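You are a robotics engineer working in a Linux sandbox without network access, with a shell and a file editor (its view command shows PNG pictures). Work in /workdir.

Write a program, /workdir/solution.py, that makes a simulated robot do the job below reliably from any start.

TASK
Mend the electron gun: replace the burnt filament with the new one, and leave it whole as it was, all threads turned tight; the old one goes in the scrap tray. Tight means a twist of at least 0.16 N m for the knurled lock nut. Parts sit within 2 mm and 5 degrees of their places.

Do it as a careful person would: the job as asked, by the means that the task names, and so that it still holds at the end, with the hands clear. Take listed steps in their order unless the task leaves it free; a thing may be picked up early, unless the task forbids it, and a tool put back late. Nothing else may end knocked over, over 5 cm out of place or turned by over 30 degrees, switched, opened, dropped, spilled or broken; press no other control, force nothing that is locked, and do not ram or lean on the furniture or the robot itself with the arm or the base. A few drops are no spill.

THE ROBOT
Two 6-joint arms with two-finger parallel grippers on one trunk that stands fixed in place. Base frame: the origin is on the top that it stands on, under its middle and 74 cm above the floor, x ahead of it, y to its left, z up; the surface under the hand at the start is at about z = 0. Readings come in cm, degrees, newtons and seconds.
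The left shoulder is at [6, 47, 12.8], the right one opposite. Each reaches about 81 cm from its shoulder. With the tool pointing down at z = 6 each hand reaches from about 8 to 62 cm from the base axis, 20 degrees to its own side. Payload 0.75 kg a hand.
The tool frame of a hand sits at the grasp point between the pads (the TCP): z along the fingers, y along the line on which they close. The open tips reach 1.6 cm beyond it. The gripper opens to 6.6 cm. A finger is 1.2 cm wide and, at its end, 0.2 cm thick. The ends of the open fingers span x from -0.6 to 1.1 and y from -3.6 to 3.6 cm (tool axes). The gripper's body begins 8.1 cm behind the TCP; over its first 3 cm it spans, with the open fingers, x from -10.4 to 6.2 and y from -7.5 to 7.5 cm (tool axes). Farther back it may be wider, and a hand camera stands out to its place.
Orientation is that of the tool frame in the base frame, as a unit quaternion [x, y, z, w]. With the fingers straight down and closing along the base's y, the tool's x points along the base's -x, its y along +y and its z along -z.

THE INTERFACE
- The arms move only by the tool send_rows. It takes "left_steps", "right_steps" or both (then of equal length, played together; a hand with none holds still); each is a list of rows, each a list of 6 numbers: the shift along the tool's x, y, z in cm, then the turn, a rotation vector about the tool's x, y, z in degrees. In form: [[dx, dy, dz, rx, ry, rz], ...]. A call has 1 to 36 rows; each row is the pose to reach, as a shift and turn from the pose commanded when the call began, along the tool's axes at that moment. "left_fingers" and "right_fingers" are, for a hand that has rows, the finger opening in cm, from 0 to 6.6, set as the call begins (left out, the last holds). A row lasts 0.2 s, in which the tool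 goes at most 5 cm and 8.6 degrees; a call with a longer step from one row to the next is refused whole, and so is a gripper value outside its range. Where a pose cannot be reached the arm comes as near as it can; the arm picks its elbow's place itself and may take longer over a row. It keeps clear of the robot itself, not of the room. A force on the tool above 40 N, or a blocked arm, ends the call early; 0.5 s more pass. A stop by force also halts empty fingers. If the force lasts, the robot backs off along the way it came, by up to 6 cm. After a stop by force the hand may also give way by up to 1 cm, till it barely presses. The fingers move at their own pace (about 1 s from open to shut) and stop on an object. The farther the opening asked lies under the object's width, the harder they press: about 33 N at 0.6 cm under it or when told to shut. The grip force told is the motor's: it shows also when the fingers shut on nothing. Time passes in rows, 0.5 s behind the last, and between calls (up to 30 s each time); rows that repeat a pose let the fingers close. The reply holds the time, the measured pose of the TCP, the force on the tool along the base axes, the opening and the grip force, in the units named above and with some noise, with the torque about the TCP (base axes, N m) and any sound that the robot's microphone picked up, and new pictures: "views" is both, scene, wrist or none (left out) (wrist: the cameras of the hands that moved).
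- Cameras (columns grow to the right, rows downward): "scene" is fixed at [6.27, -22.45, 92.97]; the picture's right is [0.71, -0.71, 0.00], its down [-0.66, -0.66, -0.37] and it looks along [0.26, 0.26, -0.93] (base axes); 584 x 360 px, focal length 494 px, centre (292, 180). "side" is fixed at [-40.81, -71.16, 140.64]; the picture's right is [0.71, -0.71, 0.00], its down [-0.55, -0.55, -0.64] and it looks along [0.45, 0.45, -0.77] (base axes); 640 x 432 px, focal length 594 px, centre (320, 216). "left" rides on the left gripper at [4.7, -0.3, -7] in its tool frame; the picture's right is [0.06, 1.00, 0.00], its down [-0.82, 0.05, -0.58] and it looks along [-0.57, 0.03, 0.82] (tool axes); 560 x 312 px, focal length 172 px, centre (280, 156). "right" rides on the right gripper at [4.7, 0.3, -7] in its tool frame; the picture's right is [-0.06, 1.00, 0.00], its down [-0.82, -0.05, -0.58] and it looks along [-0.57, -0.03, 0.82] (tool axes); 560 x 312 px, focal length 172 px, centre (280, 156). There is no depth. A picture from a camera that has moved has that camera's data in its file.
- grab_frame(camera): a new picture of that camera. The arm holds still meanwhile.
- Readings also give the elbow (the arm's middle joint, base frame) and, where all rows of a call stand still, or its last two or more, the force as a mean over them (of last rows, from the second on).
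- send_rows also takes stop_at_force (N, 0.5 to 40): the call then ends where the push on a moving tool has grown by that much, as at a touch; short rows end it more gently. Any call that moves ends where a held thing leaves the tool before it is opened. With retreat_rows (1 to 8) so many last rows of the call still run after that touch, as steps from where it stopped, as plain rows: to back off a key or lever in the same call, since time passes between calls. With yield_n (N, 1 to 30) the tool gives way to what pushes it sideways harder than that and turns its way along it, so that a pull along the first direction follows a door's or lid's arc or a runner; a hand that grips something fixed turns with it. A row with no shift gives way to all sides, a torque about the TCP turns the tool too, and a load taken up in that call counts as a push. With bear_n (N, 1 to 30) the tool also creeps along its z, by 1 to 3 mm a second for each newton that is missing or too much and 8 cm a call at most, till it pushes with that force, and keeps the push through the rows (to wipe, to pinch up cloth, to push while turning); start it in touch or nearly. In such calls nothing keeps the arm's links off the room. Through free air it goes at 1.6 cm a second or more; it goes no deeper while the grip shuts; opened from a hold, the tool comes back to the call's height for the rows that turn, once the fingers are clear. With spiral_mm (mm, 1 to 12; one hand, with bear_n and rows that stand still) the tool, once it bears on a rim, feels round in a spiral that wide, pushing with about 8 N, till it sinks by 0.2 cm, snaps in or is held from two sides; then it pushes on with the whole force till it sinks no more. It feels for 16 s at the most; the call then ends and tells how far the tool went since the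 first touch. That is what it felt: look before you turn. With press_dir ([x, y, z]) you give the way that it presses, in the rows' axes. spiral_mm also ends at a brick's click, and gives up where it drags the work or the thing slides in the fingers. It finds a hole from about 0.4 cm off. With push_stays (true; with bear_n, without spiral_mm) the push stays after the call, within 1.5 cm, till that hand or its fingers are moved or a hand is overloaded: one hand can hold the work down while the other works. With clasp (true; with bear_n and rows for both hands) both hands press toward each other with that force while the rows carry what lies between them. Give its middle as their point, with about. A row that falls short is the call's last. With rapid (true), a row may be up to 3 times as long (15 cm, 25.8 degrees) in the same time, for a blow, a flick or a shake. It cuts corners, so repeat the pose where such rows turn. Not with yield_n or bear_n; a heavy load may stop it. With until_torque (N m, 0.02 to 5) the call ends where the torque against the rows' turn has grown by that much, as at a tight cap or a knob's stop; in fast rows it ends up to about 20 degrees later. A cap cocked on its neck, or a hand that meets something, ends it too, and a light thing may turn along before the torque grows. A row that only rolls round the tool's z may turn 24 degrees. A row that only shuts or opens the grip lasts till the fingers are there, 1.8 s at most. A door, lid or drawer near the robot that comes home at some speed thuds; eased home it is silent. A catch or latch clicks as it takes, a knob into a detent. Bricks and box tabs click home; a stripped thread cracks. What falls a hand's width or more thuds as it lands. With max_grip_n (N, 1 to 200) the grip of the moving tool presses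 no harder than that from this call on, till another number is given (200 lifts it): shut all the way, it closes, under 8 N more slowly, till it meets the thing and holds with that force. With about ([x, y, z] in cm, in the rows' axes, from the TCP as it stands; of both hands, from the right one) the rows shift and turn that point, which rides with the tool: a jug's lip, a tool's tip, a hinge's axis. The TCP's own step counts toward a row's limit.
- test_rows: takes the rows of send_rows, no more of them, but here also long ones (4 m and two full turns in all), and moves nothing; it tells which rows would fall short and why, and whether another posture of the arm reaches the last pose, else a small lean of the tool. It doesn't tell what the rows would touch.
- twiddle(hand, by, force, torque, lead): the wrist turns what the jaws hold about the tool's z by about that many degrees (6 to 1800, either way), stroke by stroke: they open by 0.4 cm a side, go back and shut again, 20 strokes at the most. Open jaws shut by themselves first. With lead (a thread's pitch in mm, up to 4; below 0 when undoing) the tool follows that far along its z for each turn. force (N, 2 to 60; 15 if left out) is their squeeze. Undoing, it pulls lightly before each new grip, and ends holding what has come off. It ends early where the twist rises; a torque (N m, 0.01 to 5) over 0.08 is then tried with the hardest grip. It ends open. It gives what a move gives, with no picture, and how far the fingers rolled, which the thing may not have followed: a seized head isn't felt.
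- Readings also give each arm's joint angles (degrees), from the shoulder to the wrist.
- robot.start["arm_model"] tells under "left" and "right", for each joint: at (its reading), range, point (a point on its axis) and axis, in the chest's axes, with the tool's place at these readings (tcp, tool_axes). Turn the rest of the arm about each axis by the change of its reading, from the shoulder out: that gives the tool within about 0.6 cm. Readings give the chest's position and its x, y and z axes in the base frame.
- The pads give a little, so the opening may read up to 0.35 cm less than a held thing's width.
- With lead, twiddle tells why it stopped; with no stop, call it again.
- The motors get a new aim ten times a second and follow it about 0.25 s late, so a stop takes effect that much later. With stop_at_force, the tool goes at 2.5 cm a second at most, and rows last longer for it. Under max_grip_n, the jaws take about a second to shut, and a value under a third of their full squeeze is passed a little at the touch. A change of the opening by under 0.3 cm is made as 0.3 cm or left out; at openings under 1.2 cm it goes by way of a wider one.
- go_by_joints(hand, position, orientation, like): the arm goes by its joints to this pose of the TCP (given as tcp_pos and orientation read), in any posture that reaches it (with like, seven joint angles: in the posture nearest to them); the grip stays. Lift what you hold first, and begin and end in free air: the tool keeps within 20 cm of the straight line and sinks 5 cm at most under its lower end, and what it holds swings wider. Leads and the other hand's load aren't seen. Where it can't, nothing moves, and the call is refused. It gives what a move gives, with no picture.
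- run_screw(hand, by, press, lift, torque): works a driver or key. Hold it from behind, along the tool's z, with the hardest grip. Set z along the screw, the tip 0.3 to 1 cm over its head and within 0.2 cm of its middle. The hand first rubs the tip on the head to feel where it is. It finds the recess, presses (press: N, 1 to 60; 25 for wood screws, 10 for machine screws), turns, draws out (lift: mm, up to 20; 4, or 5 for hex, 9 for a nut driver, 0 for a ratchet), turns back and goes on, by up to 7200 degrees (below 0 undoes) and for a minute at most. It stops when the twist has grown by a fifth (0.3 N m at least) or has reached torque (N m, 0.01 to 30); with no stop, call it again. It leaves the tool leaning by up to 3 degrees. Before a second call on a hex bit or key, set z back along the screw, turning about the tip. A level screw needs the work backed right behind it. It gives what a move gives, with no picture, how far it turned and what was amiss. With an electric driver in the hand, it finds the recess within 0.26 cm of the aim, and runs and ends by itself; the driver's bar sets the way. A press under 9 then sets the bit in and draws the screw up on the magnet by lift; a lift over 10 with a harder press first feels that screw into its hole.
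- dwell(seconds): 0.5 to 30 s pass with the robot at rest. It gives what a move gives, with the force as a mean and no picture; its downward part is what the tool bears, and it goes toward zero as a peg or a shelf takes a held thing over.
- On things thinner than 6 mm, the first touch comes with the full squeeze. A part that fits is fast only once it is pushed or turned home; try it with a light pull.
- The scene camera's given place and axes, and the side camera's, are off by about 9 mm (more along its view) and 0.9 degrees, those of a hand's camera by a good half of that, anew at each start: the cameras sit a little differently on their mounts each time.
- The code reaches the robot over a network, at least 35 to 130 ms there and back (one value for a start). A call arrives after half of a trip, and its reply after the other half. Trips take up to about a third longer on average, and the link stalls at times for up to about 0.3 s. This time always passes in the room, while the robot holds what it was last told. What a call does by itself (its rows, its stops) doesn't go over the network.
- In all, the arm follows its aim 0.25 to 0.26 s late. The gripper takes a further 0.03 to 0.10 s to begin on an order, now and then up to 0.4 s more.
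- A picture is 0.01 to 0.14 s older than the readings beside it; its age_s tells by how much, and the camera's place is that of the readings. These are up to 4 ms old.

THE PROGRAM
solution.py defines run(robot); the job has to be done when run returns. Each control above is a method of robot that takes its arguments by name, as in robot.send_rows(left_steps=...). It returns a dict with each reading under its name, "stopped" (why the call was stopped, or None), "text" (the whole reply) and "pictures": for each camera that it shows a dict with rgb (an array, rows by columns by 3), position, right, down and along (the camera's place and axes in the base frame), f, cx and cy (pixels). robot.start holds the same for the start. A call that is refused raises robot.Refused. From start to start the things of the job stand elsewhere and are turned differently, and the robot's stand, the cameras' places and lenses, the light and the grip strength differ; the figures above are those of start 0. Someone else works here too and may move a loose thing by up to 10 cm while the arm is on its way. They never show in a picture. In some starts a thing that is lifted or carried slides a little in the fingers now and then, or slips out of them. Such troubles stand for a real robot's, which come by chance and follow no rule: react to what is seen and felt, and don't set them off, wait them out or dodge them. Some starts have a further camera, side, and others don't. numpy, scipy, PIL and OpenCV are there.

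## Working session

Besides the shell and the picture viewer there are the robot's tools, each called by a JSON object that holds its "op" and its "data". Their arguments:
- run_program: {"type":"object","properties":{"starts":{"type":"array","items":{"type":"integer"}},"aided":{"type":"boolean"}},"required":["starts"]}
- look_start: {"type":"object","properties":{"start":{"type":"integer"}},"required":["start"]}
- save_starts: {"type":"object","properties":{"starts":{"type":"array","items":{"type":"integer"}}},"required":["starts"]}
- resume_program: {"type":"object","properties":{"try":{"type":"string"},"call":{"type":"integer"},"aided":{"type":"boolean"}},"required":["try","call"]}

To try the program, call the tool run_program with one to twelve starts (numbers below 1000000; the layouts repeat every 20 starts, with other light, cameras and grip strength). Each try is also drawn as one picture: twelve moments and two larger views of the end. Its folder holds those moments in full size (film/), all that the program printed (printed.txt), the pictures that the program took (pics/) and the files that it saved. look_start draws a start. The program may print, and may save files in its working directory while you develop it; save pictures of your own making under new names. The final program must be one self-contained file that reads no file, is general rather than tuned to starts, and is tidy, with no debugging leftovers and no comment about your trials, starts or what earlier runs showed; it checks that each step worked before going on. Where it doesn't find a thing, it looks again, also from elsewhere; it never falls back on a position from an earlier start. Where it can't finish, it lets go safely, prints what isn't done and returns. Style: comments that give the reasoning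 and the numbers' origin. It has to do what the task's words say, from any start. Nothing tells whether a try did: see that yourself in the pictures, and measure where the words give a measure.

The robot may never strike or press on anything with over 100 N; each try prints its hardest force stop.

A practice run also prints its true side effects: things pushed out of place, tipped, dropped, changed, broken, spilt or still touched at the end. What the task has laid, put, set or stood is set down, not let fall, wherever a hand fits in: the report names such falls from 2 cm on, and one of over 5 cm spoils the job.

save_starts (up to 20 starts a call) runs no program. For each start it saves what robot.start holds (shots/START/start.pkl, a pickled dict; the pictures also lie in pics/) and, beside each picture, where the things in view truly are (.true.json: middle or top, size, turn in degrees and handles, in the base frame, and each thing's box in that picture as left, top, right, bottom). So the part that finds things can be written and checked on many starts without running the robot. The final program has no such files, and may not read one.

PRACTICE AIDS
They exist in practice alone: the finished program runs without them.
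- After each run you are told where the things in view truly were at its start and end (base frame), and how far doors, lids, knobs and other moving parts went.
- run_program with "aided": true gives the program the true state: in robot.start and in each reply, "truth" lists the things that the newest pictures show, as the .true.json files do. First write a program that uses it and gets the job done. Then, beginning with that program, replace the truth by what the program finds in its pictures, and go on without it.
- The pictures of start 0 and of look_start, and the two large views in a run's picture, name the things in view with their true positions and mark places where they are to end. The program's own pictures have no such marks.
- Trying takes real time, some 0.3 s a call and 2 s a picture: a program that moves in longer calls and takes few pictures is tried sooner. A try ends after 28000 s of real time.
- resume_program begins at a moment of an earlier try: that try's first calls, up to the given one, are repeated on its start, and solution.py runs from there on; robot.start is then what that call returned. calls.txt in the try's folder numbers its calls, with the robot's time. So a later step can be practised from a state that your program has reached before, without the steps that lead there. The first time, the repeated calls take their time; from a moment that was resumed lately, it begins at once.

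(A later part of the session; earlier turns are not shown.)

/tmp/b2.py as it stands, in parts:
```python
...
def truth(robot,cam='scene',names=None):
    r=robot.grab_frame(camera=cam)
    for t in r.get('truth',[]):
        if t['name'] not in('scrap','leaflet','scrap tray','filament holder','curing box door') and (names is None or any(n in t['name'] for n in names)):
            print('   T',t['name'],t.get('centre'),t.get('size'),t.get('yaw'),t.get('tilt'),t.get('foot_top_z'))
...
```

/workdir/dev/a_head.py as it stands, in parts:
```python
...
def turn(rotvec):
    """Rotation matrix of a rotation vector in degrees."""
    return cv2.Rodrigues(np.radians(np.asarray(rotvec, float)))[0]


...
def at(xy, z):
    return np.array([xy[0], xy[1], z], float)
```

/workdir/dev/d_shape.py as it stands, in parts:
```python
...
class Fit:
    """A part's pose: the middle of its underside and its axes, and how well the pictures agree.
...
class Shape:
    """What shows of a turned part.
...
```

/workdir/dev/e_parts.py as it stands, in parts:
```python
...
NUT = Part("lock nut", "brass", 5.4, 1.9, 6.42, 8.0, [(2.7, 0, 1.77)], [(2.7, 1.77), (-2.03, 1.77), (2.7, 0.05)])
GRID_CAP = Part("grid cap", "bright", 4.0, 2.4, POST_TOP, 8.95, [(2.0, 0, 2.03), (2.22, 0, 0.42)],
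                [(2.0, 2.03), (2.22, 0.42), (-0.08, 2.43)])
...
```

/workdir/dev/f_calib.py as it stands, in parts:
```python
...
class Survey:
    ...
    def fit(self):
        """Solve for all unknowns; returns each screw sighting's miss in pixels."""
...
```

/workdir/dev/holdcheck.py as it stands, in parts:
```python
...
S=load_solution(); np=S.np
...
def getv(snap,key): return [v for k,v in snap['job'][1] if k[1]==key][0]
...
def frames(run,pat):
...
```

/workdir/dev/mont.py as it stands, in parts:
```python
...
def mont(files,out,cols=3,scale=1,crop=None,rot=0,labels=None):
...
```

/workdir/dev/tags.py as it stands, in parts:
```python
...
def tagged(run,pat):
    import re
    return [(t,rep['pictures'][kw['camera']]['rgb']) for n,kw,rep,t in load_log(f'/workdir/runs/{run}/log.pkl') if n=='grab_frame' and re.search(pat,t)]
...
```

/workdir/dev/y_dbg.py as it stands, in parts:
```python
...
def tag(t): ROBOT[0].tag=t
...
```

```bash
cd /workdir/dev; sed -n 301,570p h_job.py; cat tags.py replay.py holdcheck.py trace.py mont.py
```

```text
            fit = Fit(at(fit.p, part.seat))
        # The nut is taken with the wrist wound up for a whole stroke.
        self.grasp(arm, part, fit, heading(arm.pose[1]) - SWING - arm.wound if part is NUT else 0)
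        if part is NUT:
            self.unscrew()
        del self.room.stack[part]
        self.lift(arm, max(self.room.top + part.foot, fit.p[2]) + part.grip + 1.0)

    def fetch(self, part, liked):
        """Find a part on the bench and lift it."""
        arm, fit, views = self.find(part, liked)
        middle, opening = fit.place(UP * part.face / 2), part.width + 1.4
        prints = np.array([(x, side * (opening / 2 + y), 0) for x in (-0.7, 0, 0.7) for y in (0, 0.6) for side in (-1, 1)])

        def cost(R):
            # A fallen filament is taken along the line that it fell about, leaning to the camera.
            lean = fit.R[:, 2] @ R
            return 6 * clutter(views, middle + prints @ R.T) + 40 * lean[1] ** 2 - lean[0]

        self.grasp(arm, part, fit, self.best_yaw(arm, part.grip_point(fit), opening, cost))
        del self.places[part]
        self.lift(arm, arm.pose[0][2] + 3.5)

    def obtain(self, part, liked):
        """Get a part into a hand, from the gun or from wherever it lies."""
        if self.held is None and part in self.room.stack:
            arm = liked or self.right
            fit = self.on_gun(part, arm)
            if fit is not None:
                self.take_off(arm, part, fit)
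        if self.held is None:
            self.fetch(part, liked)

    # -------------------------------------------------------------- setting down

    def release(self):
        arm, part, _ = self.held
        arm.relax()
        arm.fingers(arm.width + 1.1)
        self.held = None
        self.lift(arm, arm.pose[0][2] - part.grip + part.height + TIP + 1.0)

    def set_down(self, xy, floor, R):
        arm, part, hold = self.held
        R = turn(np.degrees(np.cross(R @ hold.R[:, 2], UP))) @ R    # the part is to stand upright
        p = at(xy, floor + part.foot) - R @ hold.p
        self.travel(arm, p + UP * 3, R)
        arm.approach(p, R, above=1.0, tries=1)
        for _ in range(2):
            borne = arm.lower(p[2] - 0.8)
            note('set', part.name, borne, arm.pose[0] - p, trail(arm, p[2]))  #D
            if arm.pose[0][2] < p[2] + 0.6:
                break
        else:
            raise Trouble(f"something is in the way of the {part.name}")
        self.places[part] = (arm.pose[0] + R @ hold.p)[:2]
        self.release()

    def park(self):
        """Stand the held part on free mat beside the gun."""
        arm, part, _ = self.held
        gun, R = self.room.gun, upright(0)
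        spots = [gun + [x, -y * arm.sign] for x in np.arange(-12, 9, 1.5) for y in np.arange(13, 32, 1.5)]
        spots = [xy for xy in spots if self.room.crowding(at(xy, part.grip), R, OPEN) == 0
                 and all(np.linalg.norm(xy - other) > 7.4 for other in self.places.values())]
        spots.sort(key=lambda xy: np.linalg.norm(xy - gun - [-1, -10 * arm.sign]))
        around = np.vstack([circle(int(6 * r)) * r * [0.8, 1, 1] for r in np.arange(0.5, 5, 0.6)]) + UP
        while spots:
            xy = spots[0]
            self.travel(arm, at(xy + [3, 7 * arm.sign], 14), R)
            tag('park ' + part.name)  #D
            view = self.look(arm)
            self.check_hold(view)
            points = at(xy - [0.5, 0], 0) + around
            note('park', xy, view.shows(points).mean(), clutter([view], points))  #D
            if clutter([view], points) < 0.015:
                return self.set_down(xy, 0, R)
            spots = [other for other in spots if np.linalg.norm(other - xy) > 4]
        raise Trouble(f"there is no free place for the {part.name}")

    def put_on(self, under):
        """Lower the held part into its place; `under` is what it goes onto."""
        arm, part, hold = self.held
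        gun, seat = self.room.gun, part.seat + (THREAD if part is NUT else 0)
        clear = self.room.top + part.foot + 1.2
        target = Fit(at(gun, POST_TOP if under is POST else under.seat), turn(UP * (self.survey.yaw + 90)))

        def axes():
            # The tool's axes that bring the part upright; a filament's pins fit either way round.
            R = turn(UP * target.yaw) @ hold.R.T
            spin = 180 * round((25 * arm.sign - heading(R)) / 180) if part.foot else -heading(R)
            return turn(UP * spin) @ R

        caught = []
        for _ in range(14):
            # One picture shows both the part and its place, so the camera's own error drops out.
            R = axes()
            self.travel(arm, at(gun, clear) - R @ hold.p - 4 * unit(R[:, 0] * [1, 1, 0]), R)
            tag('sight ' + part.name)  #D
            view = self.look(arm)
            hold = self.check_hold(view)
            seen = getattr(under, "plain", under).fit([view], target, [0.15, 0.15, 0.02, 0, 0, 1.0, 0.3])
            note('target', seen.p - at(gun, target.p[2]), seen.yaw, seen.support)  #D
            xy = seen.p[:2] if seen.support > 0.55 and part is not DUST_CAP else gun
            R, offset = axes(), next_offset(caught)
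            p = at(xy + offset, seat) - R @ hold.p
            self.travel(arm, p + UP * (clear - seat), R)
            miss = arm.approach(p + UP * (part.mouth - seat), R, above=max(0.3, self.room.top - 0.4 - part.mouth) + 0.5)
            borne = arm.lower(p[2] - 0.3)
            note('lowered', part.name, 'off', offset, 'miss', miss[:2], arm.tries, borne, arm.pose[0] - p, 'yaw %.0f' % heading(R))  #D
            note('      ', trail(arm, p[2]))  #D
            if arm.pose[0][2] - p[2] < 0.25:
                self.room.stack[part] = seat + part.height
                return
            caught.append(offset + miss[:2])
            self.lift(arm, p[2] + clear - seat)
        raise Trouble(f"the {part.name} does not go into its place")

    # -------------------------------------------------------------- the nut

    def regrip(self, arm, wound):
        """Take the nut anew with the wrist wound that far. The other joints keep their aims."""
        arm.fingers(OPEN)
        low = NUT.seat + THREAD / 2 + NUT.grip - arm.pose[0][2]
        if abs(low) > 0.3:
            arm.shift(UP * 0.7 * low)
        arm.roll(wound - arm.wound, 20)
        if not arm.shut(NUT.width):
            raise Dropped("the fingers lost the lock nut")
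        note('regrip', arm.pose[0] - at(self.room.gun, 0), arm.width, arm.force)  #D

    def unscrew(self):
        """Turn the held nut to the left till a light pull lifts it."""
        arm = self.held[0]
        arm.relax()
        for stroke in range(10):
            arm.roll(SWING - arm.wound, 7 if stroke == 0 else 12)
            p = arm.pose[0]  #D
            free = arm.tug()
            note('unscrew', stroke, p - at(self.room.gun, 0), arm.log)  #D
            if free:
                return
            self.regrip(arm, -SWING)
        raise Trouble("the lock nut does not come off")

    def tighten(self):
        """Run the held nut down, and turn it tight.

        The wrist's friction shows in the torque, so the twist is what it has beyond that of the
        free run. The twist is over 0.2 N m in the last ten degrees, where the wrist creeps; then
        the nut stops hard. The turn ends at 0.38 N m, well before the fingers slip.
        """
        arm = self.held[0]
        friction, turned, creep, loaded = [0.14], 0.0, 0, 0
        arm.relax()
        trace = []  #D
        while turned < 3600 * THREAD * 1.7:
            if arm.wound < (-SWING - 25 if creep else -SWING + 5):
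                self.regrip(arm, SWING)
                tag('tighten'); self.look(arm); note('  turned', turned); T(self, NUT)  #D
            before = arm.wound
            if creep:
                arm.roll(-0.7, 1)
            elif arm.roll(-min(105, SWING + arm.wound), 3, until_torque=0.18):
                friction.append(arm.torque[2])
            else:
                note('  stop', arm.reply['stopped'][:90])  #D
                creep = 20
            turned += before - arm.wound
            twist = arm.torque[2] - np.median(friction)
            trace.append('%.0f/%.2f' % (turned, twist))  #D
            loaded += twist > 0.18
            creep = max(creep - 1, 4 * (twist > 0.18))
            if twist > 0.38 or loaded > 50:
                note('tight', np.median(friction), *trace)  #D
                return
        note('not tight', np.median(friction), *trace)  #D
        raise Trouble("the lock nut does not get tight")

    # -------------------------------------------------------------- the steps

    def remove(self, part):
        self.obtain(part, self.right)
        self.park()

    def discard(self):
        """Set the burnt filament down in the scrap tray."""
        xy = next((xy for xy in map(find_tray, self.vantages()) if xy is not None), None)
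        if xy is None:
            raise Trouble("the scrap tray was not found")
        self.obtain(OLD, self.arm_for(xy))
        arm = self.held[0]
        for _ in range(5):
            R = upright(self.best_yaw(arm, at(xy, TRAY_FLOOR + PIN + OLD.grip), 4))
            self.travel(arm, at(xy, 15) - R[:, 0] * 1.5, R)
            tag('tray')  #D
            view = self.look(arm)
            before, xy = xy, find_tray(view)
            note('tray', before, xy)  #D
            if xy is None:
                break
            if self.held is None:
                if np.linalg.norm(xy - self.places[OLD]) < 3:
                    return
                raise Trouble("the burnt filament is not in the scrap tray")
            if np.linalg.norm(xy - before) < 2:
                self.check_hold(view)
                self.set_down(xy, TRAY_FLOOR, R)
        raise Trouble("the scrap tray is no longer where it was")

    def mount(self, part, under):
        """Put a part on the gun, and see that it sits right."""
        self.obtain(part, None if part is NEW else self.right)
        arm = self.held[0]
        self.put_on(under)
        if part is NUT:
            self.tighten()
        self.release()
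        fit = self.on_gun(part, arm)
        T(self, part)  #D
        # The nut centres what is under it, so only the dust cap has to be looked at for that.
        if (fit is None or fit.tilt > 8 or abs(fit.p[2] - part.seat) > 0.25
                or part is DUST_CAP and self.room.from_gun(fit.p) > 0.13):
            raise Trouble(f"the {part.name} does not sit right")

    def recover(self, trouble):
        """After a failed step: let go of what is lost or fast, and get the hands clear."""
        if self.held:
            arm, part, _ = self.held
            over_gun = self.room.from_gun(arm.pose[0]) < 5
            if isinstance(trouble, Dropped):
                self.held, self.places[part] = None, arm.pose[0][:2]
                if over_gun:
                    self.room.stack.setdefault(part, self.room.top + part.height + part.foot)
            elif over_gun and part is NUT and not arm.tug():
                self.room.stack.setdefault(part, NUT.seat + THREAD + NUT.height)
                self.release()
        for arm in (self.right, self.left):
            if arm not in self.resting:
                if not self.holds(arm):
                    arm.fingers(max(arm.width + 1.1, 4.0))
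                self.lift(arm, 14)

    def persist(self, step, *arguments):
        """Try a step up to six times. Each try begins with a look, so it copes with moved things."""
        failure = None
        for _ in range(6):
            try:
                if failure:
                    self.recover(failure)
                return step(*arguments)
            except Trouble as trouble:
                print(f"Hitch: {trouble}.")
                note('HITCH', trouble)  #D
                failure = trouble
        raise failure

    def give_up(self, trouble):
        """Stand what is held on the mat, and take the hands away."""
        for step in (lambda: self.recover(trouble), lambda: self.held and self.park(),
                     lambda: self.rest(self.right), lambda: self.rest(self.left)):
            try:
                step()
            except Trouble as more:
                print(f"Hitch: {more}.")
import sys;sys.path.insert(0,'/workdir/dev');from mont import *; from log import *
def tagged(run,pat):
    import re
    return [(t,rep['pictures'][kw['camera']]['rgb']) for n,kw,rep,t in load_log(f'/workdir/runs/{run}/log.pkl') if n=='grab_frame' and re.search(pat,t)]
if __name__=='__main__':
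    T=tagged(sys.argv[1],sys.argv[2]); crop=eval(sys.argv[3]) if len(sys.argv)>3 else (180,20,380,240)
    mont([x[1] for x in T],'/tmp/m.png',int(sys.argv[4]) if len(sys.argv)>4 else 4,float(sys.argv[5]) if len(sys.argv)>5 else 2,crop,labels=[x[0] for x in T])
import sys,glob,types; sys.path.insert(0,'/workdir/dev')
from log import *
def load_solution(extra=''):
    m=types.ModuleType('sol'); src=''.join(open(f).read() for f in sorted(glob.glob('/workdir/dev/[a-k]_*.py')))
    exec(compile(src+extra,'sol','exec'),m.__dict__); m.np.set_printoptions(suppress=True,linewidth=200,precision=2); return m
class Fake:
    def __init__(s,start): s.start=start
def views_of(S,run,pat='',root=None,cal=None):
    import re
    log=load_log(f'/workdir/runs/{run}/log.pkl'); st=pickle.load(open(f'/workdir/runs/{cal or run}/state.pkl','rb'))
    start=pickle.load(open('/workdir/runs/'+(root or st.get('root',run))+'/log.pkl','rb'))[2]
    arms={s:S.Arm(Fake(start),s) for s in('left','right')}
    if 'offset' in st: arms['right'].offset=st['offset']; arms['right'].mount_error=st['mount_error']
    for s,(o,m,*b) in st.get('arms',{}).items(): arms[s].offset=o; arms[s].mount_error=m; arms[s].base=b[0] if b else arms[s].base
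    out=[]
    for n,kw,rep,t in log:
        for a in arms.values():
            if a.side+'_tcp_pos' in rep and a.side+'_joint angles' in rep: a.take(rep)
        if n=='grab_frame' and kw['camera'] in arms and re.search(pat,t):
            v=S.HandView(rep['pictures'][kw['camera']],arms[kw['camera']]); v.tag=t; v.truth=rep.get('truth'); out.append(v)
    return out
def draw(S,v,items,half=65,k=4,centre=None):
    import cv2,numpy as np
    c=(v.project(items[0][1].p+S.UP) if centre is None else np.array(centre)).round().astype(int)
    M=np.array([[k,0,-k*(c[0]-half)],[0,k,-k*(c[1]-half)]],float)
    im=cv2.warpAffine(np.clip(v.rgb,0,255).astype("u1"),M,(2*half*k,2*half*k),flags=cv2.INTER_CUBIC)
    for (shape,fit),col in zip(items,[(0,255,0),(255,0,255),(0,128,255),(255,255,0)]*9):
        P=shape.outline(v,fit)[1] if hasattr(shape,'outline') else v.project(fit.place(shape))
        for p in P: cv2.circle(im,tuple((((p-c+half)*k)*16).round().astype(int).tolist()),14,col,-1,cv2.LINE_AA,4)
    return im
import sys; sys.path.insert(0,'/workdir/dev')
from replay import *
S=load_solution(); np=S.np
def snaps(run): return dict(load_log(f'/workdir/runs/{run}/snap.pkl'))
def getv(snap,key): return [v for k,v in snap['job'][1] if k[1]==key][0]
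def held(snap):
    h=getv(snap,'held')
    if h[0]=='$': return None
    f=S.Fit([0,0,0]); f.__dict__.update(h[1][2][1]); return h[1][0][1],getattr(S,h[1][1][1]),f
def frames(run,pat):
    import re
    log=load_log(f'/workdir/runs/{run}/log.pkl'); sn=snaps(run); arms={s:S.Arm(Fake(log[0][2]),s) for s in('left','right')}
    for k,(n,kw,rep,t) in enumerate(log):
        if n=='grab_frame' and kw['camera'] in arms and re.search(pat,t) and sn.get(k):
            a=arms[kw['camera']]; a.__dict__.update(sn[k]['arms'][a.side]); v=S.HandView(rep['pictures'][a.side],a); v.tag=t; v.k=k
            v.truth={t['name']:t for t in rep.get('truth',[]) if 'centre' in t}; v.snap=sn[k]; v.held=held(sn[k]); v.gun=sn[k]['sv'][0]; v.yaw=sn[k]['sv'][1]
            v.gun0=[np.array(t['centre'][:2]) for t in log[0][2].get('truth',[]) if t['name']=='knurled lock nut']
            yield v
MID={'new filament':.7,'burnt filament':.7,'dust cap':1.05,'lock nut':.9,'grid cap':1.25,'centring collar':.75}
if __name__=='__main__':
  for run in sys.argv[2:]:
    for v in frames(run,sys.argv[1]):
        _,part,h=v.held; f=h.carried(v.tcp,v.tool); t=[t for n,t in v.truth.items() if part.name in n]
        if not t: continue
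        t=t[0]; true=S.at(v.gun,0)+S.turn(S.UP*v.yaw)@(np.array(t['centre'])-S.at(v.gun0[0],0))
        print(run[4:],v.k,v.tag,'err(tool)',(f.place(S.UP*MID[part.name])-true)@v.tool,'tilt %.1f/%s yaw %.1f/%s'%(f.tilt,t.get('tilt'),f.yaw,t.get('yaw')),'sw %.2f su %.2f'%(h.swell,h.support))
import sys; sys.path.insert(0,'/workdir/dev')
from replay import *
S=load_solution(); np=S.np
def trace(run,side,a,b):
    log=load_log(f'/workdir/runs/{run}/log.pkl'); arm=S.Arm(Fake(log[0][2]),side); aim=arm.q.copy(); q0=None
    for k,(n,kw,rep,t) in enumerate(log[:b+1]):
        if n=='send_rows' and side+'_steps' in kw:
            p,R=arm.fk(aim); r=np.array(kw[side+'_steps'][-1]); g=aim.copy()
            for r in np.array(kw[side+'_steps']): g=arm.ik(p+R@r[:3],R@S.turn(r[3:]),g)
            aim=g; arm.take(rep)
            if k>=a:
                if q0 is None: q0=arm.q.copy(); print(q0)
                print(k,len(kw[side+'_steps']),'dq',arm.q-q0,'lead',aim-arm.q,'dp',arm.pose[0]-arm.fk(q0)[0],arm.force)
import sys,glob
from PIL import Image, ImageDraw
def mont(files,out,cols=3,scale=1,crop=None,rot=0,labels=None):
    ims=[]
    for k,f in enumerate(files):
        i=Image.open(f).convert('RGB') if isinstance(f,str) else Image.fromarray(f)
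        if crop: i=i.crop(crop)
        if rot: i=i.rotate(rot,expand=True)
        if scale!=1: i=i.resize((int(i.width*scale),int(i.height*scale)),Image.BICUBIC)
        ImageDraw.Draw(i).text((2,2),labels[k] if labels else (f.split('/')[-1] if isinstance(f,str) else str(k)),fill=(0,255,0))
        ims.append(i)
    w=max(i.width for i in ims);h=max(i.height for i in ims)
    W=Image.new('RGB',(w*min(cols,len(ims)),h*((len(ims)+cols-1)//cols)))
    for j,i in enumerate(ims): W.paste(i,((j%cols)*w,(j//cols)*h))
    W.save(out)
def plot(series,out='/tmp/m.png',w=1200,h=130,names=None):
    import numpy as np
    W=Image.new('RGB',(w,h*len(series)),'white'); d=ImageDraw.Draw(W)
    for k,s in enumerate(series):
        s=np.array(s,float); s=s[:,None] if s.ndim==1 else s; lo,hi=np.nanmin(s),np.nanmax(s)+1e-9
        for c,col in zip(s.T,('blue','red','green','orange','black','purple')):
            pts=[(40+i*(w-50)/max(1,len(c)-1),k*h+8+(hi-v)/(hi-lo)*(h-16)) for i,v in enumerate(c)]
            d.line(pts,fill=col)
            for x,y in pts: d.ellipse((x-1.5,y-1.5,x+1.5,y+1.5),fill=col)
        d.text((0,k*h+2),'%.2f'%hi,fill='black'); d.text((0,k*h+h-14),'%.2f'%lo,fill='black'); d.line((0,k*h,w,k*h),fill='grey')
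        if names: d.text((0,k*h+h/2),names[k],fill='black')
    W.save(out)
```

```bash
cd /workdir; for s in 0 4 6 1 3 7 2; do echo "-- $s"; grep -n -E "on gun\? new|HITCH" runs/022_start$s/notes.txt | head -8 | cut -c1-150; done
cat > /tmp/g.py <<'E'
import sys;sys.path.insert(0,'/workdir/dev');from tags import *
ims=[];lab=[]
for s in (0,4,6,1):
    T=tagged(f'022_start{s}','gun new')[:3]
    ims+=[x[1] for x in T]; lab+=[f'{s}']*3
mont(ims,'/tmp/m.png',3,2,(180,20,400,200),labels=lab)
E
python3 /tmp/g.py
```

```text
-- 0
84:463: on gun? new filament [0.69 0.72 -0.01] 2.69 0.18 True
86:463: HITCH the new filament does not sit right
87:473: on gun? new filament [0.62 0.72 -0.00] 3.50 0.17 True
88:491: HITCH the new filament was not found
89:501: on gun? new filament [0.56 -0.48 0.63] 2.40 0.17 True
90:519: HITCH the new filament was not found
91:529: on gun? new filament [0.64 0.70 -0.16] 5.24 0.19 True
92:547: HITCH the new filament was not found
-- 4
36:212: HITCH the part left the right hand
71:402: on gun? new filament [0.57 0.69 -0.02] 5.10 0.17 True
73:402: HITCH the new filament does not sit right
74:414: on gun? new filament [-0.00 0.04 0.00] 2.94 0.81 True
82:461: on gun? new filament [0.00 0.04 0.01] 2.85 0.81 True
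-- 6
68:380: on gun? new filament [0.66 0.29 0.60] 3.79 0.18 True
70:380: HITCH the new filament does not sit right
71:390: on gun? new filament [0.61 -0.01 0.65] 2.53 0.20 True
75:406: HITCH the new filament is no longer where it was
77:428: HITCH the new filament was not found
78:438: on gun? new filament [0.01 0.06 0.01] 3.02 0.71 True
90:506: on gun? new filament [0.72 -0.32 0.55] 5.86 0.19 True
92:506: HITCH the new filament does not sit right
-- 1
60:327: HITCH the new filament is no longer where it was
70:388: on gun? new filament [-0.02 -0.00 0.07] 2.49 0.68 True
-- 3
69:388: on gun? new filament [0.01 -0.04 0.04] 2.16 0.84 True
-- 7
67:369: on gun? new filament [0.01 -0.05 0.05] 1.90 0.90 True
82:438: HITCH the grid cap is no longer where it was
133:670: HITCH the dust cap does not sit right
-- 2
117:553: HITCH the new filament does not go into its place
176:783: HITCH the new filament does not go into its place
233:1056: HITCH the new filament does not go into its place
258:1166: HITCH the part left the left hand
259:1178: on gun? new filament [-0.00 0.01 0.02] 2.46 0.77 True
267:1221: on gun? new filament [0.00 0.05 -0.02] 1.76 0.82 True
333:1505: HITCH the dust cap does not sit right
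```

View /tmp/m.png

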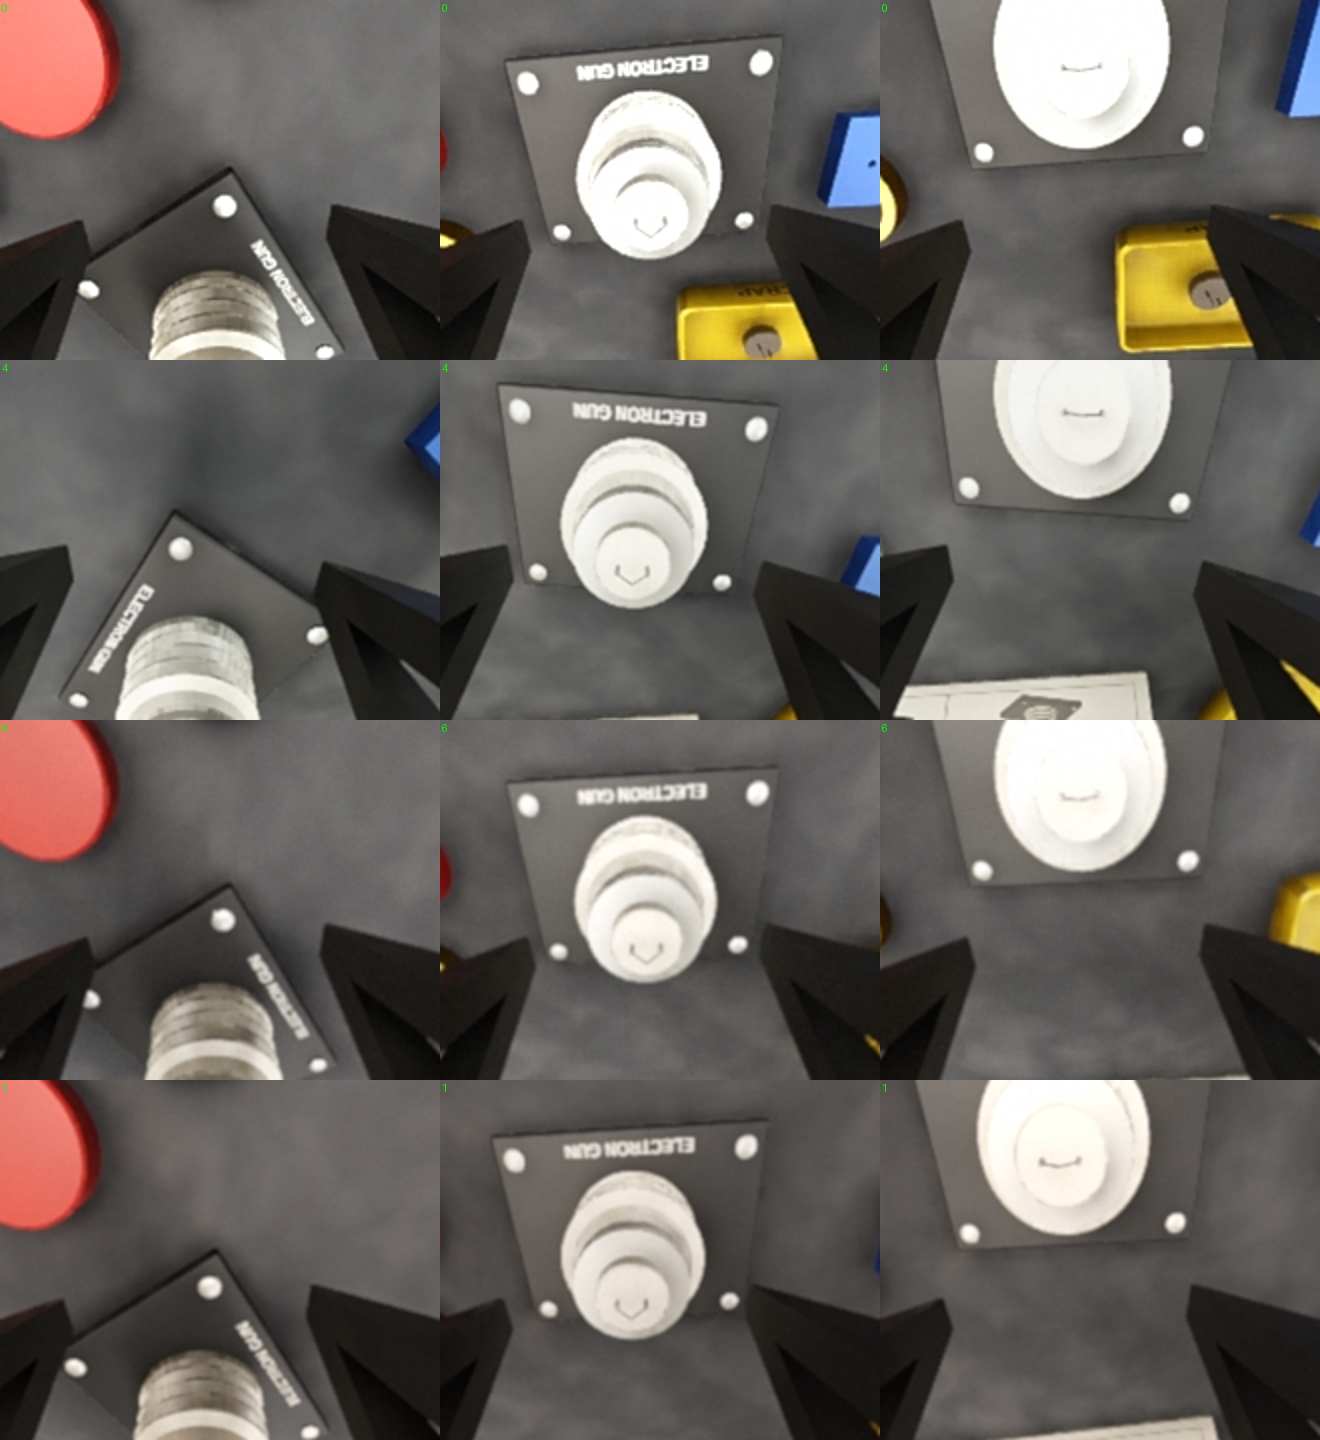

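```bash
cd /workdir; cat > /tmp/og.py <<'E'
import sys; sys.path.insert(0,'/workdir/dev')
from holdcheck import *
PARTS={p.name:p for p in (S.DUST_CAP,S.NUT,S.GRID_CAP,S.COLLAR,S.OLD,S.NEW)}
def groups(run,pat):
    g=[]
    for v in frames(run,pat):
        part=PARTS[v.tag.split(' ',1)[1]]
        st=[x for k,x in getv(v.snap,'room')[1].items() if k=='stack'][0]
        names=[k[1] for k,_ in st[1]]
        solids=[(S.GUN_RADIUS,S.PLATE_TOP,S.NUT.seat-.2),(2.1,S.PLATE_TOP,S.POST_TOP-.05)]
        if 'GRID_CAP' in names: solids.append((S.GRID_CAP.radius-.15,S.GRID_CAP.seat,S.GRID_CAP.seat+S.GRID_CAP.face-.1))
        v.blocks.append((S.Fit(S.at(v.gun,0)),solids))
        g.append(v)
        if len(g)==(3 if part.foot else 2): yield part,g; g=[]
if __name__=='__main__':
  for s in (0,4,6,1,2,3,7):
    for part,g in groups(f'022_start{s}','gun new'):
        v=g[0]; t=[t for n,t in g[1].truth.items() if part.name in n]
        start=S.Fit(S.at(v.gun,part.seat),S.turn(S.UP*(v.yaw+90)))
        f=part.plain.fit(g,start,[.5,.5,.5,12,12,0,.3])
        f2=part.fit(g,start,[.5,.5,.5,12,12,10,.3])
        W=S.Shape.__new__(S.Shape); W.solids=part.solids; W.points=part.points[part.wire]; W.along=part.along[part.wire]; W.wire=part.wire[part.wire]
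        f3=W.fit(g,start,[.5,.5,.5,0,0,10,.0])
        print(s,v.k,'plain',f.p-start.p,'%.1f %.2f'%(f.tilt,f.support),'| full',f2.p-start.p,'%.1f %.1f %.2f'%(f2.tilt,f2.yaw-start.yaw,f2.support),'| wire',f3.p-start.p,'%.1f %.2f'%(f3.yaw-start.yaw,f3.support),t and (t[0]['centre'],t[0].get('yaw'),t[0].get('tilt')))
E
python3 /tmp/og.py
```

```text
0 458 plain [0.02 0.01 0.05] 2.1 0.68 | full [0.02 0.01 0.05] 1.8 -1.6 0.69 | wire [ 0.04 -0.04 -0.02] -2.6 0.84 ([23.0, -0.5, 7.9], -91.0, 0)
0 468 plain [0.03 0.02 0.02] 1.6 0.68 | full [0.03 0.01 0.02] 1.6 -1.3 0.66 | wire [ 0.06 -0.02 -0.06] 0.1 0.76 ([23.0, -0.5, 7.9], -91.0, 0)
0 496 plain [0.04 0.03 0.01] 2.3 0.76 | full [0.03 0.02 0.01] 1.9 -1.3 0.81 | wire [ 0.06 -0.02 -0.01] -0.6 0.81 ([23.0, -0.5, 7.9], -91.0, 0)
0 524 plain [0.02 0.03 0.02] 2.2 0.71 | full [0.01 0.03 0.03] 1.8 -2.2 0.67 | wire [ 0.06 -0.01 -0.05] 0.2 0.65 ([23.0, -0.5, 7.9], -91.0, 0)
0 552 plain [0.03 0.03 0.01] 2.1 0.70 | full [0.02 0.02 0.01] 2.2 -2.3 0.76 | wire [ 0.06 -0.02 -0.03] -1.7 0.74 ([23.0, -0.5, 7.9], -91.0, 0)
0 580 plain [ 0.02  0.02 -0.01] 2.1 0.77 | full [ 0.02  0.02 -0.01] 1.7 -2.0 0.79 | wire [ 0.06 -0.02 -0.04] -1.8 0.84 ([23.0, -0.5, 7.9], -91.0, 0)
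4 397 plain [-0.01 -0.02  0.02] 3.1 0.68 | full [-0.01 -0.03  0.  ] 1.6 1.6 0.74 | wire [-0.03  0.    0.06] 2.3 0.83 ([18.0, -0.5, 7.9], 92.0, 0)
4 409 plain [-0.    0.05 -0.  ] 2.9 0.80 | full [-0.02  0.04  0.  ] 2.4 -0.4 0.81 | wire [-0.01 -0.01  0.01] 1.0 0.84 ([18.0, -0.5, 7.9], 92.0, 0)
4 456 plain [0.01 0.05 0.  ] 2.8 0.79 | full [-0.01  0.05 -0.  ] 1.9 -0.9 0.81 | wire [-0.01  0.02  0.02] -0.1 0.89 ([18.0, -0.5, 7.9], 90.0, 0)
6 375 plain [0.02 0.04 0.01] 2.5 0.69 | full [0.02 0.04 0.  ] 1.8 -1.0 0.70 | wire [ 0.02  0.   -0.02] -0.7 0.78 ([23.0, -0.5, 7.9], -90.0, 0)
6 385 plain [0.01 0.05 0.03] 2.8 0.67 | full [0.02 0.04 0.02] 2.3 0.2 0.75 | wire [-0.01  0.    0.02] 0.0 0.89 ([23.0, -0.5, 7.9], -90.0, 0)
6 433 plain [0.01 0.06 0.01] 3.1 0.71 | full [0.01 0.06 0.  ] 2.2 -0.5 0.75 | wire [ 0.02  0.02 -0.01] 0.1 0.88 ([23.0, -0.5, 7.9], -90.0, 0)
6 501 plain [ 0.04  0.06 -0.  ] 3.2 0.64 | full [ 0.03  0.03 -0.01] 3.0 -1.4 0.67 | wire [ 0.07 -0.03 -0.12] -1.9 0.84 ([23.0, -0.5, 7.9], -90.0, 0)
6 511 plain [0.05 0.01 0.  ] 3.6 0.70 | full [ 0.05 -0.    0.  ] 2.4 -2.8 0.71 | wire [ 0.05 -0.05 -0.03] -2.8 0.83 ([23.0, -0.5, 7.9], -90.0, 0)
6 539 plain [ 0.03 -0.01  0.02] 2.9 0.67 | full [ 0.04  0.02 -0.01] 2.1 0.4 0.72 | wire [ 0.04 -0.02 -0.05] 1.0 0.90 ([23.0, -0.5, 7.9], -90.0, 0)
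1 383 plain [-0.01 -0.    0.07] 2.5 0.66 | full [-0.03  0.01  0.03] 1.9 -0.3 0.73 | wire [ 0.01 -0.01 -0.02] -0.9 0.93 ([23.0, -0.5, 7.9], -91.0, 0)
2 1173 plain [-0.    0.02  0.02] 2.7 0.76 | full [0.   0.01 0.01] 1.5 0.6 0.77 | wire [-0.   -0.01  0.02] 0.8 0.88 ([18.0, -0.5, 7.9], -89.0, 0)
2 1216 plain [ 0.    0.06 -0.02] 2.1 0.86 | full [ 0.    0.06 -0.02] 1.3 -0.1 0.82 | wire [-0.    0.04 -0.01] 0.7 0.84 ([18.0, -0.5, 7.9], -90.0, 0)
3 383 plain [ 0.01 -0.03  0.03] 2.5 0.84 | full [ 0.   -0.04  0.04] 2.1 -3.8 0.77 | wire [ 0.07 -0.08 -0.06] -2.1 0.72 ([23.0, -0.5, 7.9], 87.0, 0)
7 364 plain [ 0.01 -0.05  0.06] 2.4 0.90 | full [ 0.02 -0.07  0.03] 1.0 -2.0 0.81 | wire [ 0.04 -0.06 -0.01] -1.0 0.89 ([23.0, -0.5, 7.9], -91.0, 0)
```

```bash
cd /workdir; sed -n 54,70p runs/022_start1/notes.txt | cut -c1-170; echo; sed -n 76,88p runs/022_start7/notes.txt | cut -c1-170; sed -n 122,146p runs/022_start7/notes.txt | cut -c1-190; echo; sed -n 325,345p runs/022_start2/notes.txt | cut -c1-190
```

```text
297: hold [-0.04 0.09 1.74] [-0.66 0.30 85.10] 0.02 0.87
310: set burnt filament True [-0.19 -0.49 0.00] 0.81/0.10/2.6 0.65/0.09/1.2 0.64/0.23/1.9 0.49/0.23/3.6 0.09/-0.03/0.0 0.05/0.09/1.1 0.01/0.20/6.2 0.01/0.35/6.6 0.00/0.49
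315: tray [36.50 22.45] [36.23 22.36]
315: == fit the new filament
324: examined new filament [32.34 -2.54 0.80] 6.35 0.83 True
327: pre new filament [-0.00 0.00 -0.00] 0.00 yaw 0
327: HITCH the new filament is no longer where it was
335: examined new filament [32.12 -3.59 1.92] 32.69 0.00 False
343: examined new filament [35.68 -10.52 0.65] 32.43 0.87 True
345: pre new filament [0.01 0.02 0.00] 1.00 yaw 80
345: spin -5.82 2.10
351: gripped new filament miss [-0.02 -0.03 -0.04] w 2.44 in hand [-0.20 0.00 1.61] [-27.00 -24.62 80.71] 0.54 0.68
356: hold [-0.20 -0.02 1.62] [-27.09 -24.53 80.33] 0.20 0.66
356: target [0.03 -0.04 -0.00] 89.51 0.59
376: lowered new filament off [0.00 0.00] miss [0.02 0.03] 3 True [0.00 0.06 0.11] yaw -6
376:        1.55/0.00/1.5 1.53/0.13/3.2 1.17/-0.07/0.3 1.15/0.05/1.2 1.08/0.13/1.5 0.67/-0.12/-0.4 0.66/0.01/1.9 0.46/-0.04/0.3 0.44/0.09/3.5 0.35/0.15/1.4 0.32/0.27/3.6 
388: on gun? new filament [-0.02 -0.00 0.07] 2.49 0.68 True

420:        2.12/-0.13/1.0 1.85/-0.25/-1.4 1.84/-0.11/1.4 1.80/-0.01/1.2 1.49/-0.16/-1.6 1.46/-0.04/0.6 1.16/-0.19/0.1 1.09/-0.12/0.8 1.05/-0.00/0.6 0.83/-0.08/-0.6 0.78/
428: on gun? centring collar [-0.11 -0.03 0.16] 2.38 0.74 True
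428:   T filament [23.0, -0.5, 7.9] y-90.0 t0; collar [22.9, -0.5, 8.0] y-92.0 t0; spacer [22.9, -0.5, 8.7] y-92.0 t0;
428: == fit the grid cap
436: examined grid cap [13.66 -13.65 -0.08] 0.50 0.88 True
438: pre grid cap [0.49 -0.79 0.00] 0.02 yaw 0
438: HITCH the grid cap is no longer where it was
446: examined grid cap [15.01 -14.83 0.42] 4.66 0.06 False
456: examined grid cap [16.82 -18.78 -0.08] 0.58 0.87 True
458: pre grid cap [0.01 0.01 -0.00] 0.88 yaw 0
463: gripped grid cap miss [-0.01 0.07 0.04] w 3.92 in hand [-0.12 0.05 2.36] [0.02 0.68 -0.15] 0.12 0.84
468: hold [-0.12 0.05 2.36] [-0.01 0.71 -0.15] 0.10 0.83
468: target [-0.05 -0.02 0.01] 89.76 0.67
619:   T filament [23.0, -0.5, 7.9] y-89.0 t0; collar [23.0, -0.4, 8.0] y-91.0 t0; spacer [23.0, -0.4, 8.7] y-91.0 t0; cap [23.0, -0.5, 8.5] y-90.0 t0; nut [23.0, -0.5, 7.3] y61.0 t0;
619: == fit the dust cap
627: examined dust cap [21.05 -13.72 0.05] 1.60 0.83 True
629: pre dust cap [-0.01 -0.05 0.00] 0.98 yaw 0
633: gripped dust cap miss [-0.08 0.11 -0.10] w 4.61 in hand [-0.07 0.05 1.76] [-0.07 -0.33 -0.21] -0.60 0.95
638: hold [-0.06 0.05 1.77] [-0.08 -0.21 -0.21] -0.66 0.93
638: target [0.06 -0.03 -0.01] 89.76 0.75
663: lowered dust cap off [0.00 0.00] miss [-0.01 0.01] 7 True [-0.12 0.09 0.13] yaw 0
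663:        1.61/-0.10/-1.0 1.62/0.06/1.0 1.57/0.16/0.2 1.45/0.19/2.5 1.31/0.20/3.7 1.26/0.30/2.2 0.97/0.16/1.9 0.90/0.24/4.0 0.35/-0.16/-1.9 0.34/-0.02/-1.4 0.28/0.07/1.0 0.13/0.08/0.7 0.13
670: on gun? dust cap [-0.14 0.15 0.03] 1.20 0.90 True
670:   T filament [23.0, -0.5, 7.9] y-89.0 t0; collar [23.0, -0.5, 8.0] y-91.0 t0; spacer [22.9, -0.4, 8.7] y-91.0 t0; cap [22.9, -0.5, 8.5] y-90.0 t0; cap [22.8, -0.4, 9.3] y-89.0 t0; nut [
670: HITCH the dust cap does not sit right
676: on gun? dust cap [-0.13 0.14 0.01] 0.78 0.91 True
678: pre dust cap [-0.02 -0.00 -0.00] 0.94 yaw 0
683: gripped dust cap miss [-0.03 0.10 -0.09] w 4.61 in hand [-0.06 0.06 1.78] [-0.44 0.01 -0.01] -0.13 0.95
686: hold [-0.06 0.07 1.78] [-0.49 0.10 -0.01] -0.06 0.93
686: target [0.01 0.09 -0.01] 89.76 0.87
711: lowered dust cap off [0.00 0.00] miss [0.01 0.01] 6 True [-0.08 0.00 0.07] yaw -0
711:        1.80/-0.10/0.4 1.65/-0.10/-1.5 1.61/0.00/2.3 1.57/0.12/2.0 1.52/0.22/2.9 1.05/-0.10/-0.7 1.02/0.01/2.3 0.89/0.04/0.3 0.80/0.09/1.5 0.50/-0.05/-0.5 0.49/0.08/0.9 0.19/-0.06/-0.5 0
718: on gun? dust cap [-0.03 0.12 -0.05] 0.50 0.96 True
718:   T filament [23.0, -0.5, 7.9] y-89.0 t0; collar [23.0, -0.5, 8.0] y-91.0 t0; spacer [22.9, -0.4, 8.7] y-91.0 t0; cap [22.9, -0.5, 8.5] y-90.0 t0; cap [22.9, -0.4, 9.3] y-90.0 t0; nut [

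1468: pre dust cap [-0.02 0.00 0.01] 0.93 yaw 0
1473: gripped dust cap miss [-0.03 0.05 -0.06] w 4.61 in hand [-0.04 0.06 1.84] [0.20 -0.48 0.09] -0.32 1.00
1478: hold [-0.03 0.06 1.85] [0.13 -0.27 0.09] -0.53 0.99
1478: target [0.03 -0.02 -0.01] 89.65 0.72
1498: lowered dust cap off [0.00 0.00] miss [-0.01 0.03] 2 True [-0.12 0.08 0.08] yaw 0
1498:        1.86/-0.01/1.8 1.59/-0.12/0.0 1.58/0.02/1.5 1.56/0.14/1.8 1.29/0.03/2.7 1.27/0.16/2.0 0.96/0.00/0.2 0.96/0.14/1.8 0.62/-0.04/0.1 0.46/-0.05/0.9 0.42/0.06/2.1 0.19/-0.02/-0.1 0.1
1505: on gun? dust cap [-0.07 0.20 -0.02] 0.57 0.95 True
1505:   T filament [18.0, -0.5, 7.9] y-90.0 t0; collar [18.0, -0.4, 8.0] y-91.0 t0; spacer [18.0, -0.4, 8.7] y-91.0 t0; cap [18.0, -0.4, 8.5] y-90.0 t0; cap [17.9, -0.3, 9.3] y-90.0 t0; nut 
1505: HITCH the dust cap does not sit right
1511: on gun? dust cap [-0.08 0.19 -0.01] 0.24 0.91 True
1513: pre dust cap [-0.02 -0.01 -0.00] 0.88 yaw 0
1519: gripped dust cap miss [-0.04 0.03 0.07] w 4.61 in hand [-0.09 0.06 1.78] [-0.05 -0.41 -0.21] -0.17 0.89
1522: hold [-0.07 0.07 1.78] [-0.08 -0.19 -0.21] -0.34 0.92
1522: target [0.01 0.08 -0.01] 89.65 0.92
1541: lowered dust cap off [0.00 0.00] miss [-0.03 -0.02] 1 True [-0.09 0.00 0.07] yaw -0
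1541:        1.87/0.03/1.1 1.84/0.15/1.9 1.56/0.02/0.4 1.53/0.14/2.0 1.27/0.03/1.1 1.23/0.14/3.0 0.96/0.02/1.5 0.69/-0.10/-0.4 0.68/0.04/-0.2 0.66/0.17/3.7 0.38/0.04/0.6 0.28/0.09/2.7 0.07/0
1548: on gun? dust cap [-0.09 0.09 -0.01] 0.41 0.92 True
1548:   T filament [18.0, -0.5, 7.9] y-90.0 t0; collar [18.0, -0.4, 8.0] y-91.0 t0; spacer [18.0, -0.4, 8.7] y-91.0 t0; cap [18.0, -0.4, 8.5] y-90.0 t0; cap [17.9, -0.4, 9.3] y-90.0 t0; nut 
```

```bash
cd /workdir; sed -n 52,76p runs/022_start2/notes.txt | cut -c1-200; python3 dev/holdcheck.py 'sight new|shut new' 022_start2 | head -8;  python3 dev/holdcheck.py 'sight new' 022_start0 022_start1 022_start3 022_start4 022_start6 022_start7 | head -20
```

```text
288: tray [32.02 16.86] [31.76 16.88]
288: hold [-0.05 -0.06 1.63] [-0.51 -0.31 85.62] -0.07 0.82
301: set burnt filament True [-0.06 -0.13 0.01] 0.98/0.06/0.6 0.80/0.04/1.1 0.72/0.11/2.9 0.56/0.10/1.5 0.46/0.15/1.8 0.30/0.14/1.0 0.15/0.13/2.2 0.04/0.18/2.0 0.01/0.30/5.6 0.01/0.45/7.2
306: tray [31.76 16.88] [31.78 16.88]
306: == fit the new filament
316: examined new filament [9.30 3.63 1.02] 27.11 0.57 True
319: pre new filament [-0.03 0.00 -0.00] 0.86 yaw -60
319: spin -27.61 1.04
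327: gripped new filament miss [0.08 -0.08 0.11] w 2.45 in hand [-0.05 -0.03 1.69] [5.28 -26.82 -29.51] -0.29 0.27
332: hold [-0.03 -0.03 1.70] [5.16 -26.87 -30.10] -0.60 0.35
332: target [-0.03 -0.03 -0.01] 89.65 0.79
344: lowered new filament off [0.00 0.00] miss [-0.01 -0.02] 1 True [-0.05 -0.06 1.06] yaw 59
344:        1.58/-0.09/0.2 1.58/0.06/1.6 1.57/0.21/1.5 1.28/0.06/1.7 1.07/0.00/0.1 1.06/0.14/2.4 1.06/0.30/3.9 1.07/0.46/6.2 1.06/0.59/5.7
347: hold [-0.03 -0.03 1.70] [5.04 -26.91 -30.71] -0.69 0.36
347: target [-0.01 -0.01 -0.01] 89.75 0.89
364: lowered new filament off [0.03 0.03] miss [-0.05 -0.03] 8 True [-0.05 -0.07 1.05] yaw 59
364:        1.47/0.00/1.5 1.41/0.09/2.5 1.30/0.13/1.8 1.04/0.02/0.9 1.04/0.17/3.9 1.05/0.33/3.7 1.05/0.48/4.2
367: hold [-0.00 -0.03 1.70] [4.89 -26.96 -31.40] -0.79 0.41
367: target [-0.03 -0.03 -0.01] 89.57 0.87
384: lowered new filament off [0.05 0.05] miss [-0.00 -0.04] 8 True [-0.01 -0.09 1.05] yaw 58
384:        1.50/-0.02/2.1 1.35/-0.02/1.0 1.25/0.03/2.3 1.20/0.13/2.1 1.05/0.12/3.0 1.05/0.28/4.2 1.05/0.43/6.0
387: hold [-0.00 -0.01 1.70] [4.65 -27.02 -32.57] -0.80 0.34
387: target [-0.04 -0.02 -0.01] 89.66 0.88
397: lowered new filament off [-0.03 0.08] miss [0.00 -0.02] 1 True [0.05 -0.17 1.04] yaw 57
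397:        1.50/0.03/1.7 1.35/0.02/1.0 1.04/-0.14/0.3 1.04/0.02/1.3 1.03/0.15/3.7 1.03/0.30/4.0 1.04/0.46/5.6
start2 327 shut new filament err(tool) [ 0.22 -0.02 -0.14] tilt 27.1/0 yaw -27.0/164.0 sw -0.29 su 0.27
start2 332 sight new filament err(tool) [ 0.3  -0.05 -0.1 ] tilt 0.4/27 yaw 90.1/-73.0 sw -0.60 su 0.35
start2 347 sight new filament err(tool) [ 0.28 -0.03 -0.12] tilt 0.6/28 yaw 90.1/-74.0 sw -0.69 su 0.36
start2 367 sight new filament err(tool) [ 0.32  0.06 -0.12] tilt 0.9/28 yaw 90.2/-77.0 sw -0.79 su 0.41
start2 387 sight new filament err(tool) [ 0.35  0.01 -0.09] tilt 0.6/27 yaw 90.5/-79.0 sw -0.80 su 0.34
start2 400 sight new filament err(tool) [ 0.3   0.02 -0.08] tilt 0.1/28 yaw 90.0/-80.0 sw -0.79 su 0.32
start2 413 sight new filament err(tool) [ 0.26  0.02 -0.1 ] tilt 0.4/27 yaw 90.0/-80.0 sw -0.82 su 0.41
start2 429 sight new filament err(tool) [ 0.28 -0.03 -0.08] tilt 0.3/27 yaw 89.6/-81.0 sw -0.80 su 0.34
start0 323 sight new filament err(tool) [ 0.13  0.01 -0.11] tilt 0.4/8 yaw 90.7/-90.0 sw -0.51 su 0.80
start0 345 sight new filament err(tool) [ 0.15 -0.04 -0.1 ] tilt 0.2/6 yaw 88.1/-93.0 sw -0.48 su 0.79
start0 365 sight new filament err(tool) [ 0.1  -0.   -0.11] tilt 0.2/6 yaw 89.1/-93.0 sw -0.47 su 0.76
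start0 391 sight new filament err(tool) [ 0.1  -0.   -0.18] tilt 0.2/6 yaw 90.1/-91.0 sw -0.38 su 0.77
start0 412 sight new filament err(tool) [ 0.08 -0.02 -0.15] tilt 0.7/5 yaw 90.5/-91.0 sw -0.34 su 0.78
start0 434 sight new filament err(tool) [ 0.13 -0.08 -0.12] tilt 0.2/5 yaw 90.5/-91.0 sw -0.30 su 0.78
start1 356 sight new filament err(tool) [-0.02 -0.04  0.04] tilt 0.5/4 yaw -89.9/-91.0 sw 0.20 su 0.66
start3 332 sight new filament err(tool) [-0.1   0.02  0.02] tilt 1.7/1 yaw -93.4/87.0 sw 0.23 su 0.61
start3 353 sight new filament err(tool) [-0.04  0.   -0.02] tilt 3.2/2 yaw -95.8/82.0 sw 0.21 su 0.70
start4 371 sight new filament err(tool) [-0.01 -0.   -0.02] tilt 0.4/0 yaw -85.2/97.0 sw 0.39 su 0.94
start4 425 sight new filament err(tool) [ 0.07  0.03 -0.06] tilt 0.2/0 yaw -90.6/90.0 sw 0.19 su 0.99
start6 344 sight new filament err(tool) [ 0.04  0.04 -0.05] tilt 1.0/1 yaw -90.2/-90.0 sw 0.51 su 0.96
start6 449 sight new filament err(tool) [ 0.04  0.03 -0.01] tilt 0.3/1 yaw 89.4/-88.0 sw 0.23 su 0.92
start6 470 sight new filament err(tool) [-0.02 -0.06  0.01] tilt 0.5/1 yaw 91.3/-88.0 sw 0.26 su 0.95
start7 339 sight new filament err(tool) [-0.04  0.01 -0.09] tilt 0.3/1 yaw -89.3/-90.0 sw 0.05 su 0.91
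```

```bash
cd /workdir; cat > /tmp/g.py <<'E'
import sys;sys.path.insert(0,'/workdir/dev');from tags import *
T=tagged('022_start2','examine new|pre new|shut new')
mont([x[1] for x in T][:6],'/tmp/m.png',2,1.3,labels=[x[0] for x in T])
E
python3 /tmp/g.py; grep -n -B1 -A6 "examined new" runs/022_start0/notes.txt | head -12 | cut -c1-150
```

```text
55-301: == fit the new filament
56:310: examined new filament [30.99 -6.48 0.94] 8.35 0.82 True
57-312: pre new filament [-0.06 -0.01 0.00] 0.77 yaw 40
58-312: spin 35.28 4.07
59-318: gripped new filament miss [0.03 0.00 0.06] w 2.42 in hand [-0.07 -0.04 1.76] [-1.01 -7.88 3.33] -0.35 0.78
60-323: hold [-0.05 -0.04 1.76] [-0.91 -7.76 3.31] -0.51 0.80
61-323: target [0.02 0.02 -0.01] 90.53 0.68
62-342: lowered new filament off [0.00 0.00] miss [-0.03 -0.01] 5 True [0.07 0.08 0.29] yaw 94
```

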